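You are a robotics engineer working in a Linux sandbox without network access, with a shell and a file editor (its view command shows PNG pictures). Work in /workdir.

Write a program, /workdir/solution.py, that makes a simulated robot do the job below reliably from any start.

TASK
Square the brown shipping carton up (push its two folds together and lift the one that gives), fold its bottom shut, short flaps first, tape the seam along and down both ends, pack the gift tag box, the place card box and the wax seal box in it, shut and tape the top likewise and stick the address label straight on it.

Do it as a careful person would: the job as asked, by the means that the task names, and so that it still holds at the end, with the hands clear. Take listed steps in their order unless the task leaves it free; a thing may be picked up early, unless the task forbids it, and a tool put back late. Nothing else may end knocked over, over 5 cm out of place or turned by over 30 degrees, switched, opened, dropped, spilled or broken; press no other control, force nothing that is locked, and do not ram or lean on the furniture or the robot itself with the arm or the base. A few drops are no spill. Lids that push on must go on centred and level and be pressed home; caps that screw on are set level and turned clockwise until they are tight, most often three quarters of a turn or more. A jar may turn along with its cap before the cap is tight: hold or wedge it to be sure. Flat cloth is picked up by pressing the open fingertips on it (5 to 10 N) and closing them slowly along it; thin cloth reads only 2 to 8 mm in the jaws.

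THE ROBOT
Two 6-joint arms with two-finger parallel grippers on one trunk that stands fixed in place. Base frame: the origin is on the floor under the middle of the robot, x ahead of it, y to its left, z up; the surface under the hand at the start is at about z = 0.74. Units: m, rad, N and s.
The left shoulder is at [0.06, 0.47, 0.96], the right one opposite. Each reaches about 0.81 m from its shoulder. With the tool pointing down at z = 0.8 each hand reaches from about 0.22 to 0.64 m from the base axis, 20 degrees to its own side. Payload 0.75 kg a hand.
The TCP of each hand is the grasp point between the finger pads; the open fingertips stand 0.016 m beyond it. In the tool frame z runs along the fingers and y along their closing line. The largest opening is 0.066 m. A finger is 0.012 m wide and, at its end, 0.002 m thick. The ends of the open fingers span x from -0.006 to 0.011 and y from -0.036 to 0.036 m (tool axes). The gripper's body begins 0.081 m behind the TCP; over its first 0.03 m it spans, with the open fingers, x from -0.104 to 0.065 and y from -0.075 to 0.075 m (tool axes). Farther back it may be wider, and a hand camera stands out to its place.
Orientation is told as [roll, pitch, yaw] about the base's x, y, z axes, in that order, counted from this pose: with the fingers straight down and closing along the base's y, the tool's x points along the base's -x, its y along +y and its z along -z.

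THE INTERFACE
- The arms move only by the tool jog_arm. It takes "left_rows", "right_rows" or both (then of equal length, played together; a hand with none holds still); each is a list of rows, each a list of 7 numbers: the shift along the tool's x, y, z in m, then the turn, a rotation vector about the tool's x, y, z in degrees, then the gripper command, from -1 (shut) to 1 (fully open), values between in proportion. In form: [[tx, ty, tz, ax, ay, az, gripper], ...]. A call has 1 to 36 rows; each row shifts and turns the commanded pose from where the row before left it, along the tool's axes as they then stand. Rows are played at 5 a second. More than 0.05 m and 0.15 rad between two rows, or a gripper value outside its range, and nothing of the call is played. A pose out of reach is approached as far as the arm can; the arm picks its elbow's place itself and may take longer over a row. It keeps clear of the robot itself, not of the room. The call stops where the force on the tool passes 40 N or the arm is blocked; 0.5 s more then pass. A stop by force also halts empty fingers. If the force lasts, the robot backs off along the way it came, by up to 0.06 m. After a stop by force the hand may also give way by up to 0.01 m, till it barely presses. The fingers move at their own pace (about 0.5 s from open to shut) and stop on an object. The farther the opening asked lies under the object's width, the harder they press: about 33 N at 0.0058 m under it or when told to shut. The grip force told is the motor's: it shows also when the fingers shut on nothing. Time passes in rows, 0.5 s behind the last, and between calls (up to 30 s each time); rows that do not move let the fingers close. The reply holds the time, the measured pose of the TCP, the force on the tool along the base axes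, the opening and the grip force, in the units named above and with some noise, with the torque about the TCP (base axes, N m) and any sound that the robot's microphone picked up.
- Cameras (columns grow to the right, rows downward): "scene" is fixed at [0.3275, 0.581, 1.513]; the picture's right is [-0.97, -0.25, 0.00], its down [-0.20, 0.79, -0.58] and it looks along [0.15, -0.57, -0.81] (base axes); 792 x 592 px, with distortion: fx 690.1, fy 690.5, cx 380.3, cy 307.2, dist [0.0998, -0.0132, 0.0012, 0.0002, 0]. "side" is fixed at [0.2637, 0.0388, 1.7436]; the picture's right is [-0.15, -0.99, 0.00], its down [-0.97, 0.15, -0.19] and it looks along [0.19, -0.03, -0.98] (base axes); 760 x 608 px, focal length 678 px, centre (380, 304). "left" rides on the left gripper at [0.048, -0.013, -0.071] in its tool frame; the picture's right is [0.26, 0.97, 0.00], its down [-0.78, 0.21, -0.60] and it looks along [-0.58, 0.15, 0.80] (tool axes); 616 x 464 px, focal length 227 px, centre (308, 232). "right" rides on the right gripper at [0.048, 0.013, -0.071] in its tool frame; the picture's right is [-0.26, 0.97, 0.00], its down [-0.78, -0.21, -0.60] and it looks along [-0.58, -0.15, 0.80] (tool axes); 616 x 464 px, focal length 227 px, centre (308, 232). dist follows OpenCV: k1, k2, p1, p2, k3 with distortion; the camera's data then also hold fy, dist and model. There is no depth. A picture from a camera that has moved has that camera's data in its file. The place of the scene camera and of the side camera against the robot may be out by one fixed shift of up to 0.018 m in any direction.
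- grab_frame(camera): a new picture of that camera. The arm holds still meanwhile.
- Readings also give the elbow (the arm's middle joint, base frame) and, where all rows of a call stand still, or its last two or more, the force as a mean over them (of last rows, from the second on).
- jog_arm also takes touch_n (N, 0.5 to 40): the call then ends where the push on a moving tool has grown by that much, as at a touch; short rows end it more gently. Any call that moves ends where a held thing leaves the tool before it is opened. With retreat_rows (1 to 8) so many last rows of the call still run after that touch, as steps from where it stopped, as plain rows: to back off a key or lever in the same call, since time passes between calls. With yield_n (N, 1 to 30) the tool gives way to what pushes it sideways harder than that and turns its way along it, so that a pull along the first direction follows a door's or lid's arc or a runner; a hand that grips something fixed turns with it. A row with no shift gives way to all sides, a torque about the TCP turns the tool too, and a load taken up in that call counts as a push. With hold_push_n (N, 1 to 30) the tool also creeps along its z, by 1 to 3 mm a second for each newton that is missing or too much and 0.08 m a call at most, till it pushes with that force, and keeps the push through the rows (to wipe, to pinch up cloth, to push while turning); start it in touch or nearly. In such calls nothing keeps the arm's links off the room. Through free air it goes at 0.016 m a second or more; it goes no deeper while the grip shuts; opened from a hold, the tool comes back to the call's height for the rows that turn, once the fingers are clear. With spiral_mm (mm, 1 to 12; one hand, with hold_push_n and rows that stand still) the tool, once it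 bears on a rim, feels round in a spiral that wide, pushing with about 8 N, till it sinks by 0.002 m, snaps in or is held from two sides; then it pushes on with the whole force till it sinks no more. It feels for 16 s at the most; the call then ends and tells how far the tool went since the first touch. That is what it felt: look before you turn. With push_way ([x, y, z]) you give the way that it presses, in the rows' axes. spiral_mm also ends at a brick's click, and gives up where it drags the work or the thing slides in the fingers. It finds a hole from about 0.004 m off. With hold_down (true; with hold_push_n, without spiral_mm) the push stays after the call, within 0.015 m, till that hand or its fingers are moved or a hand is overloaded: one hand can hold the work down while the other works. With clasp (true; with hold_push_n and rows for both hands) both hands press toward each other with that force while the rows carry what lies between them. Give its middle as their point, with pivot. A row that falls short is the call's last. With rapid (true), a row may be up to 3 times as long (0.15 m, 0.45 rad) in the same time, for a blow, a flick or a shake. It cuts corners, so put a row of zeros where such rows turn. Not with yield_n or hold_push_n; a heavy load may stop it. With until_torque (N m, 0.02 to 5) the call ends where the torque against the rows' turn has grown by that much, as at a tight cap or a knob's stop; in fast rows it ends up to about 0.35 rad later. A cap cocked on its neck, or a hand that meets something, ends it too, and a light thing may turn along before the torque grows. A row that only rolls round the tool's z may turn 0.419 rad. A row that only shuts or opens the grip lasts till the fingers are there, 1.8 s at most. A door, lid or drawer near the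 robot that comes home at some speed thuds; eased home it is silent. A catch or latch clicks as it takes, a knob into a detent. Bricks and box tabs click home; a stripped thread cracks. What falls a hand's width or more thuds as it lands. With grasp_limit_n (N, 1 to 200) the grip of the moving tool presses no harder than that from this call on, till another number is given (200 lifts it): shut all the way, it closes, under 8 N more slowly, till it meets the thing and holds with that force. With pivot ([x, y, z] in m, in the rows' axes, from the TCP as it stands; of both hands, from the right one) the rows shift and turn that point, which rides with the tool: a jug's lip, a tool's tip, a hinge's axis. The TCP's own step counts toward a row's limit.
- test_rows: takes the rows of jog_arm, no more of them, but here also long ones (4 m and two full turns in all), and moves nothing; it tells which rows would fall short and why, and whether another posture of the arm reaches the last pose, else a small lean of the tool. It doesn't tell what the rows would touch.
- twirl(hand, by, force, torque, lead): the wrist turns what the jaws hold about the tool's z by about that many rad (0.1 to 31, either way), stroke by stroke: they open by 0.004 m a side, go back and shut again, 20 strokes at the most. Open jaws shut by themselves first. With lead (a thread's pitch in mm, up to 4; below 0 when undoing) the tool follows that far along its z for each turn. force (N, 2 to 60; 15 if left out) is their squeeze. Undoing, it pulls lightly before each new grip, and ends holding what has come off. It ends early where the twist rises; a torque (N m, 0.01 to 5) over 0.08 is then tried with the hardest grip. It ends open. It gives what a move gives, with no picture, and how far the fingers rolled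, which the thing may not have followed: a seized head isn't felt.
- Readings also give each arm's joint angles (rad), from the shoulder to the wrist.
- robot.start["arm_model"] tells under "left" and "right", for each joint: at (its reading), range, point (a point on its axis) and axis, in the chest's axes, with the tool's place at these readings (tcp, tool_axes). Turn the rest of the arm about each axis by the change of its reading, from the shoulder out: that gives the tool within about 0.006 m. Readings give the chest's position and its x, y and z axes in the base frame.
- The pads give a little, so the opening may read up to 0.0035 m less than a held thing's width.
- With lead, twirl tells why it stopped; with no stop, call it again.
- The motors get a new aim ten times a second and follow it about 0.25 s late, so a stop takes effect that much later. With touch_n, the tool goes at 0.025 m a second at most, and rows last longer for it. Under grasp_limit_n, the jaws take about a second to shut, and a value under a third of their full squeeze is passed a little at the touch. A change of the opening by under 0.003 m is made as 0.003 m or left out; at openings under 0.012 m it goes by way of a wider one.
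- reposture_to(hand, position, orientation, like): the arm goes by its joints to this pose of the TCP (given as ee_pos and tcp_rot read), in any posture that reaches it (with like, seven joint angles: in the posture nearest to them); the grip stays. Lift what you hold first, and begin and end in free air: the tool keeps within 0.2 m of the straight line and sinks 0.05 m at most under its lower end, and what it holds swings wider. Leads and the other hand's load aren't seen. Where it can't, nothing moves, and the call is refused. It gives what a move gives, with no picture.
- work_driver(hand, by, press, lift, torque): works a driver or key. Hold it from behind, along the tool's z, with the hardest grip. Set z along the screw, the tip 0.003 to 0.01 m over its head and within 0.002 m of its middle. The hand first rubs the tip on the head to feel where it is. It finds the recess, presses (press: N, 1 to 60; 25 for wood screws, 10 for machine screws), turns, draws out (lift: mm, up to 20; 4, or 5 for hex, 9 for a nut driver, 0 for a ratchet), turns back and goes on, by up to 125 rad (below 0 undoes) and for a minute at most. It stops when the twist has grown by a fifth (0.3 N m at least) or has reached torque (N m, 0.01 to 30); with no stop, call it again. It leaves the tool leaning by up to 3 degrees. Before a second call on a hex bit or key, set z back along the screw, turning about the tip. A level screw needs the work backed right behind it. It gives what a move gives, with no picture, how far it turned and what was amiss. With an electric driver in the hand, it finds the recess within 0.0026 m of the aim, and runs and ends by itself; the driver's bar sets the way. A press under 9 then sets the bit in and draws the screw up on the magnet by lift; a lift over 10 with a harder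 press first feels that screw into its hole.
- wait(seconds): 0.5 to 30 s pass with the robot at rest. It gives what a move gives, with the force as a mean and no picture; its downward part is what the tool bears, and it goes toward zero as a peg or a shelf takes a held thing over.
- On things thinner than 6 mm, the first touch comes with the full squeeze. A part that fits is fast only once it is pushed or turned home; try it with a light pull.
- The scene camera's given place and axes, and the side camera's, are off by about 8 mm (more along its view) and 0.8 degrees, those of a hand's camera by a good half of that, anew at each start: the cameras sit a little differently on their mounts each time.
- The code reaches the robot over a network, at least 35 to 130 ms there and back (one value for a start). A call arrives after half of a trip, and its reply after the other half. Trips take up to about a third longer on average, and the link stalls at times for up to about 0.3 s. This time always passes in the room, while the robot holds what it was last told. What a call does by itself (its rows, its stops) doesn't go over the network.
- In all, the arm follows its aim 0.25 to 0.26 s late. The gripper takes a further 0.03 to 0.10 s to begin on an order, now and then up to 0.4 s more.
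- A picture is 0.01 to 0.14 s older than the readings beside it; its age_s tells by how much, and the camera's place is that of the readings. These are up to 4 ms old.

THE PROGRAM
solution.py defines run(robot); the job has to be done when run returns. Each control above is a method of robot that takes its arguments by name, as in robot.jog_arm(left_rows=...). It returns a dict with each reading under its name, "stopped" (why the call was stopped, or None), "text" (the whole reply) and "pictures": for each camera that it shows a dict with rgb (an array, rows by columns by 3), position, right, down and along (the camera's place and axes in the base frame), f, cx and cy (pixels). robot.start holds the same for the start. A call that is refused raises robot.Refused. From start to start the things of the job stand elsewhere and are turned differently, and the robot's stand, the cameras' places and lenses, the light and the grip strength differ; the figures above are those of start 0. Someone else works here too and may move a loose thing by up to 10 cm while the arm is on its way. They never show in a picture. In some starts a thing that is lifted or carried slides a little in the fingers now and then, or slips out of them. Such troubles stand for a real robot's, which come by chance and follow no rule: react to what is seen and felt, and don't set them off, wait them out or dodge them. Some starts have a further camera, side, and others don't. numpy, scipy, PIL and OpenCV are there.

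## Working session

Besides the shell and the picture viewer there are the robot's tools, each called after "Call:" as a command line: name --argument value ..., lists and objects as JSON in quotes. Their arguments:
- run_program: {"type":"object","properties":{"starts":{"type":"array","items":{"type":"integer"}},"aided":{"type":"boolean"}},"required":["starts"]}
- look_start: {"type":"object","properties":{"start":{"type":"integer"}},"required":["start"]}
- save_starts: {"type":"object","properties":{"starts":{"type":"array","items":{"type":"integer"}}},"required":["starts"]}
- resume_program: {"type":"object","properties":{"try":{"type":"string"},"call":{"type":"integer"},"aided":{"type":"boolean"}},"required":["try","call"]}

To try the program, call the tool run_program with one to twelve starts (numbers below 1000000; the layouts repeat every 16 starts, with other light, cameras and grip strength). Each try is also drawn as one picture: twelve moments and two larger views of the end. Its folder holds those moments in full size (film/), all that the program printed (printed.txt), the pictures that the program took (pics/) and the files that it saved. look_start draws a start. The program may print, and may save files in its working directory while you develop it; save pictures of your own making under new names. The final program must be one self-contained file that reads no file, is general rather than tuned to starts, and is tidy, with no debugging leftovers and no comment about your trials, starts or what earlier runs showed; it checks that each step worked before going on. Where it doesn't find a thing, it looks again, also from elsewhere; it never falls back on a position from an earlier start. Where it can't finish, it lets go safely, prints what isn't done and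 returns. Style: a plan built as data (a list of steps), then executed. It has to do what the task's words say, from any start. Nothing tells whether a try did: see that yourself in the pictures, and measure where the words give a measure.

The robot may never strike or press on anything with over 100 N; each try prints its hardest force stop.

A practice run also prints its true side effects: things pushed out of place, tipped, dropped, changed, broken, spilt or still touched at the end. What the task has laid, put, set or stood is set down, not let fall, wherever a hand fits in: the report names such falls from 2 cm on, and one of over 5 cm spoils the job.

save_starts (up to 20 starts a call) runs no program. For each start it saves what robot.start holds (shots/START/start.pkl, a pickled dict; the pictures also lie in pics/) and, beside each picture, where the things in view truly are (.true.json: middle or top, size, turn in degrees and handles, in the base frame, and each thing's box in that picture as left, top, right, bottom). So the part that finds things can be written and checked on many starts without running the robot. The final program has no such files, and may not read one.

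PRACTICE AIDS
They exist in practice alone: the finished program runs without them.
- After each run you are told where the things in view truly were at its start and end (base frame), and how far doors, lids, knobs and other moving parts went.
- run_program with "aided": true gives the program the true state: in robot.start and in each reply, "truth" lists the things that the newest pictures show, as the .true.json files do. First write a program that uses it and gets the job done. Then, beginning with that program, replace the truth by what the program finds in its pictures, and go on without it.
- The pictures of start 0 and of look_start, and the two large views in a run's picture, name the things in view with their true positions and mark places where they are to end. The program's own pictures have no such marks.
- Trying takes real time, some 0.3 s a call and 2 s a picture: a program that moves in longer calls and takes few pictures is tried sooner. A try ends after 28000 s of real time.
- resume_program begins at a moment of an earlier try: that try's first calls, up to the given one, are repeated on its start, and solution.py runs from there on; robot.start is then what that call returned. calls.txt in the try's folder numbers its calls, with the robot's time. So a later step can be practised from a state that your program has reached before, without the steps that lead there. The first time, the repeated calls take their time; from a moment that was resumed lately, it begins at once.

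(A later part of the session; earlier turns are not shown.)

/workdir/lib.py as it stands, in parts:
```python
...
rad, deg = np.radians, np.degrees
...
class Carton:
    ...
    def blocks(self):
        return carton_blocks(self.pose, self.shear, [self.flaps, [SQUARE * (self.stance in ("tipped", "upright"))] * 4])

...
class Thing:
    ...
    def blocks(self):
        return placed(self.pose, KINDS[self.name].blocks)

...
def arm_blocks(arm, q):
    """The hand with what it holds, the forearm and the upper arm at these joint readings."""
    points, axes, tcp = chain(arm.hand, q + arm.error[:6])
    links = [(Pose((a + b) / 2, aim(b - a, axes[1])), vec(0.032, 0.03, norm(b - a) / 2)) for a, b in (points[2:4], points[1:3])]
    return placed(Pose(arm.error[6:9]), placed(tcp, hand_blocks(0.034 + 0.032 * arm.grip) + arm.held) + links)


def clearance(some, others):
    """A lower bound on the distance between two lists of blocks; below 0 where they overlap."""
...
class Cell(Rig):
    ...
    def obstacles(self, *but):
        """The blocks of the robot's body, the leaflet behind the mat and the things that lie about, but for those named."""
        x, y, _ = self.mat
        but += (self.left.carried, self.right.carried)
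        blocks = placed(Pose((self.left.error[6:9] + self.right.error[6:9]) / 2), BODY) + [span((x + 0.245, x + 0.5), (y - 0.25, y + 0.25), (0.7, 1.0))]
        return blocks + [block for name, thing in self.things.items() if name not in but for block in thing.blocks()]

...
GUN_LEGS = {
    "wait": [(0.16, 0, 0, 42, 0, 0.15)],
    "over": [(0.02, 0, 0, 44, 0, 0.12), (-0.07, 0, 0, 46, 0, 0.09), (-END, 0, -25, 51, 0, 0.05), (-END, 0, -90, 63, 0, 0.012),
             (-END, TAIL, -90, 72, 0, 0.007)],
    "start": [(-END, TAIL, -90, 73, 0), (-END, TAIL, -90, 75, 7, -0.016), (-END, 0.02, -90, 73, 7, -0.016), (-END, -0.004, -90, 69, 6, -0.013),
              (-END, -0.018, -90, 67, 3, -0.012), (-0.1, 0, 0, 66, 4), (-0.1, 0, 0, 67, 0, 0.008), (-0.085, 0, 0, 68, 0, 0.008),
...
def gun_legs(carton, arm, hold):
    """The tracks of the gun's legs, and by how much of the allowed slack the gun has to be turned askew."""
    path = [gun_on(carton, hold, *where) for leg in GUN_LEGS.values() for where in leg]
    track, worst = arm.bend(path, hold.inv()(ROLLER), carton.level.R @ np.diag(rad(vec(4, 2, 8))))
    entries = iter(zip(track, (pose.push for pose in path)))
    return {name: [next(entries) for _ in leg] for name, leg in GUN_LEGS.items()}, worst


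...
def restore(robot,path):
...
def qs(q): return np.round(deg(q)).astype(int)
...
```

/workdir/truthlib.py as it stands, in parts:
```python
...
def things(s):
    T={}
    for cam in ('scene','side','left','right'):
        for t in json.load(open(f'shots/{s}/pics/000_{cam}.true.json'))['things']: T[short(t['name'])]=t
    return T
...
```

```bash
cd /workdir && cat > kl.py <<'E'
from lib import *
import copy as cp
base=cp.deepcopy(GUN_LEGS)
for run,st,n in ((86,103,183),(86,102,183),(86,104,227),(86,96,183),(86,97,209),(86,97,482),(86,106,500),(86,98,427),(82,46,455),(82,40,493)):
    cell=restore(None,(run,n,st)); c=cell.carton; arm=cell.left; out=[]
    for lean in (25,15,8,0):
        GUN_LEGS.update(cp.deepcopy(base)); d=lean-25
        GUN_LEGS['edge'][-2:]=[(*e[:3],e[3]+d*k,*e[4:]) for e,k in zip(base['edge'][-2:],(0.3,1))]
        GUN_LEGS['down']=[(*e[:3],e[3]+d,*e[4:]) for e in base['down']]
        legs,askew=gun_legs(c,arm,arm.hold); q=legs['down'][0][0]; q2=legs['down'][-1][0]
        B=arm_blocks(arm,q2); cl=min(clearance(B,cell.things['label feeder'].blocks()),9)
        out.append(f'{lean}: k{askew:.1f} q{qs(q)[1:5]} f{cl*1e3:.0f} b{clearance(B[:-1],cell.obstacles()[:3])*1e3:.0f}')
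    print(st,c.stance[:3],np.round(c.x[:2],2),round(deg(c.x[2])),' | '.join(out))
E
OMP_NUM_THREADS=1 python3 kl.py; cat gf.py | head -20
```

```text
103 upt [0.4  0.06] -74 25: k1.1 q[ -30  157 -118   35] f110 b88 | 15: k1.1 q[ -23  166 -135   51] f98 b63 | 8: k1.3 q[ -14  168 -123   67] f81 b50 | 0: k1.9 q[  10  168 -111   89] f61 b27
102 upt [0.38 0.03] -79 25: k0.9 q[ -38  161 -125   26] f54 b81 | 15: k1.4 q[ -35  168 -138   36] f54 b47 | 8: k2.4 q[ -17  168 -101   74] f53 b25 | 0: k2.9 q[ 10 168 -95  90] f52 b28
104 upt [0.37 0.02] -80 25: k0.9 q[ -35  159 -128   22] f49 b93 | 15: k1.2 q[ -29  167 -146   38] f50 b63 | 8: k2.0 q[ -25  169 -164   41] f50 b56 | 0: k2.5 q[  10  168 -108   85] f51 b30
96 upt [0.39 0.07] -70 25: k1.0 q[-42 162 -95  48] f107 b80 | 15: k1.1 q[-30 167 -95  72] f100 b40 | 8: k1.6 q[-10 167 -88  85] f98 b31 | 0: k1.9 q[ 11 167 -85  90] f81 b24
97 upt [0.48 0.07] -73 25: k1.5 q[ -25  153 -141   26] f147 b113 | 15: k1.5 q[ -18  162 -160   45] f134 b85 | 8: k1.5 q[  -7  166 -164   63] f116 b51 | 0: k1.5 q[  10  168 -164   86] f95 b12
97 upr [0.48 0.06] -72 25: k1.0 q[  -4  158 -159   49] f110 b62 | 15: k1.0 q[  10  163 -164   73] f82 b12 | 8: k1.0 q[  25  163 -164   91] f70 b-4 | 0: k1.1 q[  41  161 -164  110] f70 b-11
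106 upr [0.44 0.04] -73 25: k1.4 q[  -5  159 -145   49] f35 b53 | 15: k1.4 q[  10  164 -156   72] f23 b17 | 8: k1.4 q[  25  164 -159   91] f14 b0 | 0: k1.4 q[  42  162 -162  110] f2 b-15
98 upr [0.41 0.05] -73 25: k0.8 q[ -10  165 -157   51] f50 b49 | 15: k1.0 q[   5  169 -164   73] f31 b7 | 8: k1.2 q[  31  169 -164  107] f30 b-29 | 0: k1.5 q[  41  167 -164  115] f30 b-42
46 upr [0.44 0.01] -80 25: k1.2 q[  -2  157 -164   51] f25 b59 | 15: k1.2 q[  13  161 -164   75] f14 b8 | 8: k1.2 q[  26  162 -164   93] f6 b-7 | 0: k1.2 q[  42  159 -164  110] f-3 b-16
40 upr [0.44 0.01] -82 25: k1.3 q[  -1  155 -164   48] f15 b63 | 15: k1.3 q[  14  160 -164   72] f9 b18 | 8: k1.3 q[  27  160 -164   90] f4 b9 | 0: k1.3 q[  42  157 -164  107] f-2 b-20
# gf.py run start a b: roller force from the joints' deflection, and the moment read about the TCP
import sys,glob; from lib import *
run,st,a,b=map(int,sys.argv[1:5])
d=glob.glob(f'/workdir/runs/{run:03d}_start{st}')[0]; L=pickle.load(open(d+'/log.pkl','rb'))
for e in L:
    r=e['rep']
    if a<=e['n']<=b and e['name']=='jog_arm' and 'left' in e['hands']:
        A=e['arms']['left']; q=inverse('left',read_pose(r,'left'),np.delete(r['left_joint angles'],2))[0]; P,X,tcp=chain('left',q+A['err'][:6]); G=tcp@GUN_HOLD.inv()
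        K=unplain(e['state']['rig']['things'])['carton']; J=np.cross(X,G(ROLLER)-P); W=1/(LAG+rad(0.1))
        F=-A['push']+np.linalg.lstsq(J*(GIVE*W)[:,None],(q-A['aim'])*W,rcond=None)[0]
        M=vec(*r['left_wrist_torque'])-np.cross(G.p-tcp.p,-9.81*0.36*EZ); lever=K.level.R.T@(G(ROLLER)-tcp.p); M=K.level.R.T@M
        print(e['n'],'F',np.round(K.level.R.T@F,1),'ff',np.round(-K.level.R.T@A['push'],1),'dq',np.round(deg(q-A['aim']),1),'M',np.round(M,2),'N top %.1f wall %.1f'%(-M[1]/lever[0],M[1]/lever[2]),r['left_finger_gap'],r.get('heard',''))
```

```bash
cd /workdir && ls && wc -l src/*.py
```

```text
__pycache__
bak
calib.pkl
ct.py
dn.py
dry.py
e.py
e75.py
e83.py
e84.py
e_ns.py
ed.py
ed1.py
ed2.py
ed3.py
ev
fitarm.py
fold.py
fr.py
full.py
gf.py
gh.py
gn.py
grid.py
gt.py
kl.py
last
lg.py
lib.py
lo.py
lo2.py
lo3.py
mk
mkworlds.py
mont.py
offl.py
old
pb.py
pics
runs
shots
shots.png
sl.py
solution.py
src
start0
t.py
tr.py
truthlib.py
v
v.png
worlds.pkl
worlds16.pkl
   145 src/a_geo.py
   196 src/b_vis.py
   311 src/c_rig.py
   340 src/d_models.py
    37 src/e_shapes.py
   272 src/f_cell.py
   104 src/g_site.py
   136 src/h_square.py
    95 src/i_turn.py
   113 src/j_pack.py
   140 src/k_fold.py
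   176 src/l_tape.py
    85 src/m_label.py
    49 src/y_plan.py
   173 src/z_dev.py
  2372 total
```

```bash
cd /workdir && cat src/l_tape.py
```

```text
# ---------------------------------------------------------------- taping a seam

TAIL = 0.044
GUN_HOLD = tips_at(vec(-0.072, -0.0276, -0.0155), aim(slant(EX, 42), -EX))


def straightened(hold):
    """The hold on the gun with its handle flat between the pads."""
    return Pose(hold.p * (1, 0, 1) + GUN_HOLD.p * EY, rot(rotvec(hold.R @ GUN_HOLD.R.T) * EY) @ GUN_HOLD.R)


def gun_on(carton, hold, along, depth, face, lean, force=0.0, off=0.0):
    """The hand's pose with the gun's roller on the seam's line, so far along it to the left and so far below the top.
    face is -90 on the right end, 0 on the top and 90 on the left end; lean is the gun's slope."""
    ahead = -carton.u
    normal = ahead * np.sin(rad(face)) + EZ * np.cos(rad(face))
    nose, side = -(ahead * np.cos(rad(lean)) + EZ * np.sin(rad(lean))), np.cross(EZ, ahead)
    R = np.column_stack([nose, np.cross(side, nose), side])
    roller = carton.top + along * ahead - depth * EZ + (ROLLER_RADIUS + off) * normal
    return (Pose(roller - R @ ROLLER, R) @ hold).pushing(-force * normal + 0.2 * force * np.cross(side, normal))


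# The gun's way, leg by leg: along, depth, face, lean, force and how far off the carton.
GUN_LEGS = {
    "wait": [(0.16, 0, 0, 42, 0, 0.15)],
    "over": [(0.02, 0, 0, 44, 0, 0.12), (-0.07, 0, 0, 46, 0, 0.09), (-END, 0, -25, 51, 0, 0.05), (-END, 0, -90, 63, 0, 0.012),
             (-END, TAIL, -90, 72, 0, 0.007)],
    "start": [(-END, TAIL, -90, 73, 0), (-END, TAIL, -90, 75, 7, -0.016), (-END, 0.02, -90, 73, 7, -0.016), (-END, -0.004, -90, 69, 6, -0.013),
              (-END, -0.018, -90, 67, 3, -0.012), (-0.1, 0, 0, 66, 4), (-0.1, 0, 0, 67, 0, 0.008), (-0.085, 0, 0, 68, 0, 0.008),
              (-0.083, 0, 0, 69, 8, -0.002), (-0.05, 0, 0, 75, 8, -0.002)],
    "along": [(along, 0, 0, 79, 8, -0.002) for along in (-0.025, 0.02, 0.065, 0.105)] + [(0.1, 0, 0, lean, 4) for lean in (70, 60, 50, 40)],
    "edge": [(0.1, 0, 0, 31, 8, -0.006), (END + 0.005, 0, 0, 29, 8, -0.006), (END + 0.014, 0, 0, 28, 7, -0.003), (END + 0.022, 0.002, 0, 26, 4),
             (END, 0, 90, 25, 0, 0.006)],
    "down": [(END, 0.002, 90, 25, 4), *((END, depth, 90, 25, 10, -0.006) for depth in (0.003, 0.017, 0.031))],
    "cut": [(END, 0.031, 90, lean, 7, -0.004) for lean in (35, 41, 46, 51, 56)],
    "away": [(END, 0.036, 90, 48, 0, 0.02), (END, 0, 90, 45, 0, 0.025), (END, 0, 10, 42, 0, 0.1)]}

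HOLDER_ASIDE = [(0.014, 0), (0.014, 0.014), (-0.042, 0.014), (-0.042, 0), (-0.042, 0, 8)]      # across, height and force


def gun_legs(carton, arm, hold):
    """The tracks of the gun's legs, and by how much of the allowed slack the gun has to be turned askew."""
    path = [gun_on(carton, hold, *where) for leg in GUN_LEGS.values() for where in leg]
    track, worst = arm.bend(path, hold.inv()(ROLLER), carton.level.R @ np.diag(rad(vec(4, 2, 8))))
    entries = iter(zip(track, (pose.push for pose in path)))
    return {name: [next(entries) for _ in leg] for name, leg in GUN_LEGS.items()}, worst


def flat_on(carton, along, turn, across, height, force=0.0):
    """The pose in which the back of the shut fingers lies flat across the seam."""
    way = rot(rad(turn) * EZ) @ carton.w
    R = aim(slant(way, 70), EZ)
    return Pose(carton.top - along * carton.u + across * carton.w + height * EZ - R @ vec(-0.001, 0, 0.016), R).pushing(-force * EZ)


def shutting_path(carton, along, turn):
    """The fingers come down flat on both long flaps, and go with the far one's edge till both are shut."""
    first = min(carton.flaps[2], rad(70))
    path = [flat_on(carton, along, turn, 0.014 + FLAP * (1 - np.sin(a)), FLAP * np.cos(a), 14 * (a - first) / (np.pi / 2 - first))
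            for a in np.linspace(first, np.pi / 2, 5)]
    return [path[0] + (0.04 * EZ - 0.06 * carton.w), path[0] + 0.018 * EZ] + path


def backstop(carton, off, force=0.0):
    """The pose in which the open fingertips bear on the right end, either side of the tape."""
    R = aim(slant(-carton.u, 55), EZ)
    return tips_at(carton.top + (END + 0.003 + off) * carton.u - 0.035 * EZ, R).pushing(-force * carton.u)


def taping_costs(cell, carton, sites):
    """The gun has to be turned askew where the seam runs too straight away from the left shoulder or begins too far from
    it, and where it runs so far across that the wrist would be straight."""
    x, y = (sites[:, :2] - shoulder("left")[:2]).T
    distance, across = np.hypot(x, y), deg(np.arctan2(y, x) - sites[:, 2])
    askew = np.maximum(2.9 - 0.09 * across + 30 * (distance - 0.54) + 8.7 * (carton.top[2] - 0.909), 0.1 * across - 1.6)
    gun = [gun_on(carton, GUN_HOLD, *where) @ GUN_HOLD.inv() for where in (GUN_LEGS["over"][-1], GUN_LEGS["down"][-1], GUN_LEGS["away"][0])]
    hands = [(cell.right, flat_on(carton, 0.035, 0, across, 0)) for across in (0.014, -0.042)]
    cost = site_costs(cell, carton.folded(90, 90, 90, 90), sites, hands, [block for pose in gun for block in placed(pose, GUN.blocks)])
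    return cost + 0.6 * np.maximum(0, askew) ** 3 + lack(distance - 0.47, 0.04) + lack(sites[:, 0] - 0.35, 0.05)


def holder_way(cell, legs):
    """The way for the hand that holds the flaps shut, out of the way of the gun's arm, and its along and turn."""
    arm, carton, found = cell.right, cell.carton, []
    passing = [block for q, _ in legs["over"][-3:] + legs["start"][::2] for block in arm_blocks(cell.left, q)]
    for place in product((0.035, 0.015, 0.055), (0, -10, 10, 20, -20)):
        way = Way(arm, [shutting_path(carton, *place) + [flat_on(carton, *place, -0.042, 0)]], cell.obstacles("carton"), 0.45)
        if way.path:
            room = clearance(passing, arm_blocks(arm, arm.trace(way.path, way.q)[-2]))
            found.append((min(0.012, room) + 0.05 * way.ease - 0.0001 * len(found), way, place))
    if not found:
        raise Trouble("the flaps are out of reach")
    return max(found, key=lambda f: f[0])[1:]


def peering_way(cell, arm):
    """To where an open hand's camera sees the end of the carton on its side, and the top."""
    inward, arm.grip = arm.side * cell.carton.u, 1.0
    end = cell.carton.top - END * inward
    axes = [aim(slant(rot(rad(turn) * EZ) @ inward, lean), EZ) for lean in (50, 38) for turn in (0, 25, -25)]
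    return Way(arm, [[backed(tips_at(end, R), 0.14)] * 2 for R in axes], cell.obstacles())


def tape_shares(carton, views):
    """How much tape shows along the seam and down the right and the left end."""
    def share(points, normal):
        points = carton.top + np.array(points) @ carton.level.R.T
        facing = [view for view in views if unit(view.pose.p - points.mean(0)) @ normal > 0.25]
        return np.max([np.zeros(len(points))] + [agreement([view], is_tape, points) for view in facing], 0).mean()

    seam = [(along, across, 0) for along in np.arange(-0.09, 0.091, 0.01) for across in (-0.012, 0.012)]
    ends = [[(k * END, across, -depth) for depth in (0.01, 0.018, 0.026, 0.034) for across in (-0.01, 0, 0.01)] for k in (1, -1)]
    return share(seam, EZ), share(ends[0], carton.u), share(ends[1], -carton.u)


def run_tape(cell):
    """The right hand holds the flaps shut and then backs the carton, while the left one runs the gun up the right end,
    along the seam and down the left end, and tilts it till the blade cuts."""
    left, right = cell.left, cell.right
    cell.check_hold(left)
    cell.carry(left, "tape gun", straightened(left.hold))
    legs, right.grip = gun_legs(cell.carton, left, left.hold)[0], -1.0
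    cell.travel({left: legs["wait"][0][0]})
    holder, place = holder_way(cell, legs)
    cell.approach("carton", holder)
    right.point = vec(-0.008, 0, -0.002)
    cell.move({right: holder.path[2:-1]}, 0.05)
    carton, support = cell.carton.folded(90, 90, 90, 90).fitted(cell.views(), WIDE)
    legs, askew = gun_legs(carton, left, left.hold)
    if support < SEEN or askew > 2.5:
        raise Trouble("the carton is not shut, or not where the gun can be run over it")
    cell.things["carton"] = carton
    cell.glide({left: legs["over"][:-2]}, 0.15)
    cell.settle(left)
    cell.glide({left: legs["over"][-2:]}, 0.08)
    cell.taped.add(carton.stance)
    cell.glide({left: legs["start"]}, 0.033)
    cell.move({right: [flat_on(carton, *place, *where) for where in HOLDER_ASIDE]}, 0.08)
    cell.glide({left: legs["along"]}, 0.05)
    cell.move({right: right.goal + 0.04 * EZ}, 0.1)
    right.point, right.grip = TIP, 1.0
    stop = Way(right, [[backstop(carton, 0.04) + 0.07 * EZ, backstop(carton, 0.015), backstop(carton, 0, 1)]])
    cell.begin(stop)
    cell.move({right: stop.path[2]}, 0.04)
    cell.glide({left: legs["edge"]}, 0.03)
    cell.settle(left)
    cell.glide({left: legs["down"], right: [(right.aim, -force * carton.u) for force in (2, 6)]}, 0.03)
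    for tilt in legs["cut"]:
        cell.glide({left: [tilt]}, 0.06)
        if "snap" in cell.reply.get("heard", ""):
            break
    cell.glide({left: legs["away"][:1], right: [(right.aim, np.zeros(3))]}, 0.06)
    cell.glide({left: legs["away"][1:]}, 0.12)
    cell.move({right: stop.path[1::-1]})


def tape_seam(cell):
    """Takes the gun, tapes the seam, puts the gun back and looks at the tape."""
    left = cell.left
    carton = cell.known("carton", cell.carton.folded(42, 88, 42, 88), cell.carton.folded(90, 90, 90, 90))
    if carton.stance not in cell.taped and best_site(cell, carton, [taping_costs])[1] > 2 * DETOUR:
        if left.carried:
            put_back(cell, left)
        fold_long_flaps(cell)
    if not left.carried:
        leans = (0, 0), (6, 0), (-6, 0), (6, 6), (-12, 0), (12, 8), (18, 10)
        take(cell, left, "tape gun", [(GUN_HOLD, rad(vec(*lean, 0))) for lean in leans], 0.047, 200)
    run_tape(cell)
    put_back(cell, left)
    cell.begin(*(peering_way(cell, arm) for arm in cell.arms.values()))
    views = cell.views()
    seam, *ends = tape_shares(cell.locate(cell.carton, views=views), views)
    if seam < 0.85 or min(ends) < 0.7:
        raise Trouble("the tape does not run along the seam and down both ends")
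```

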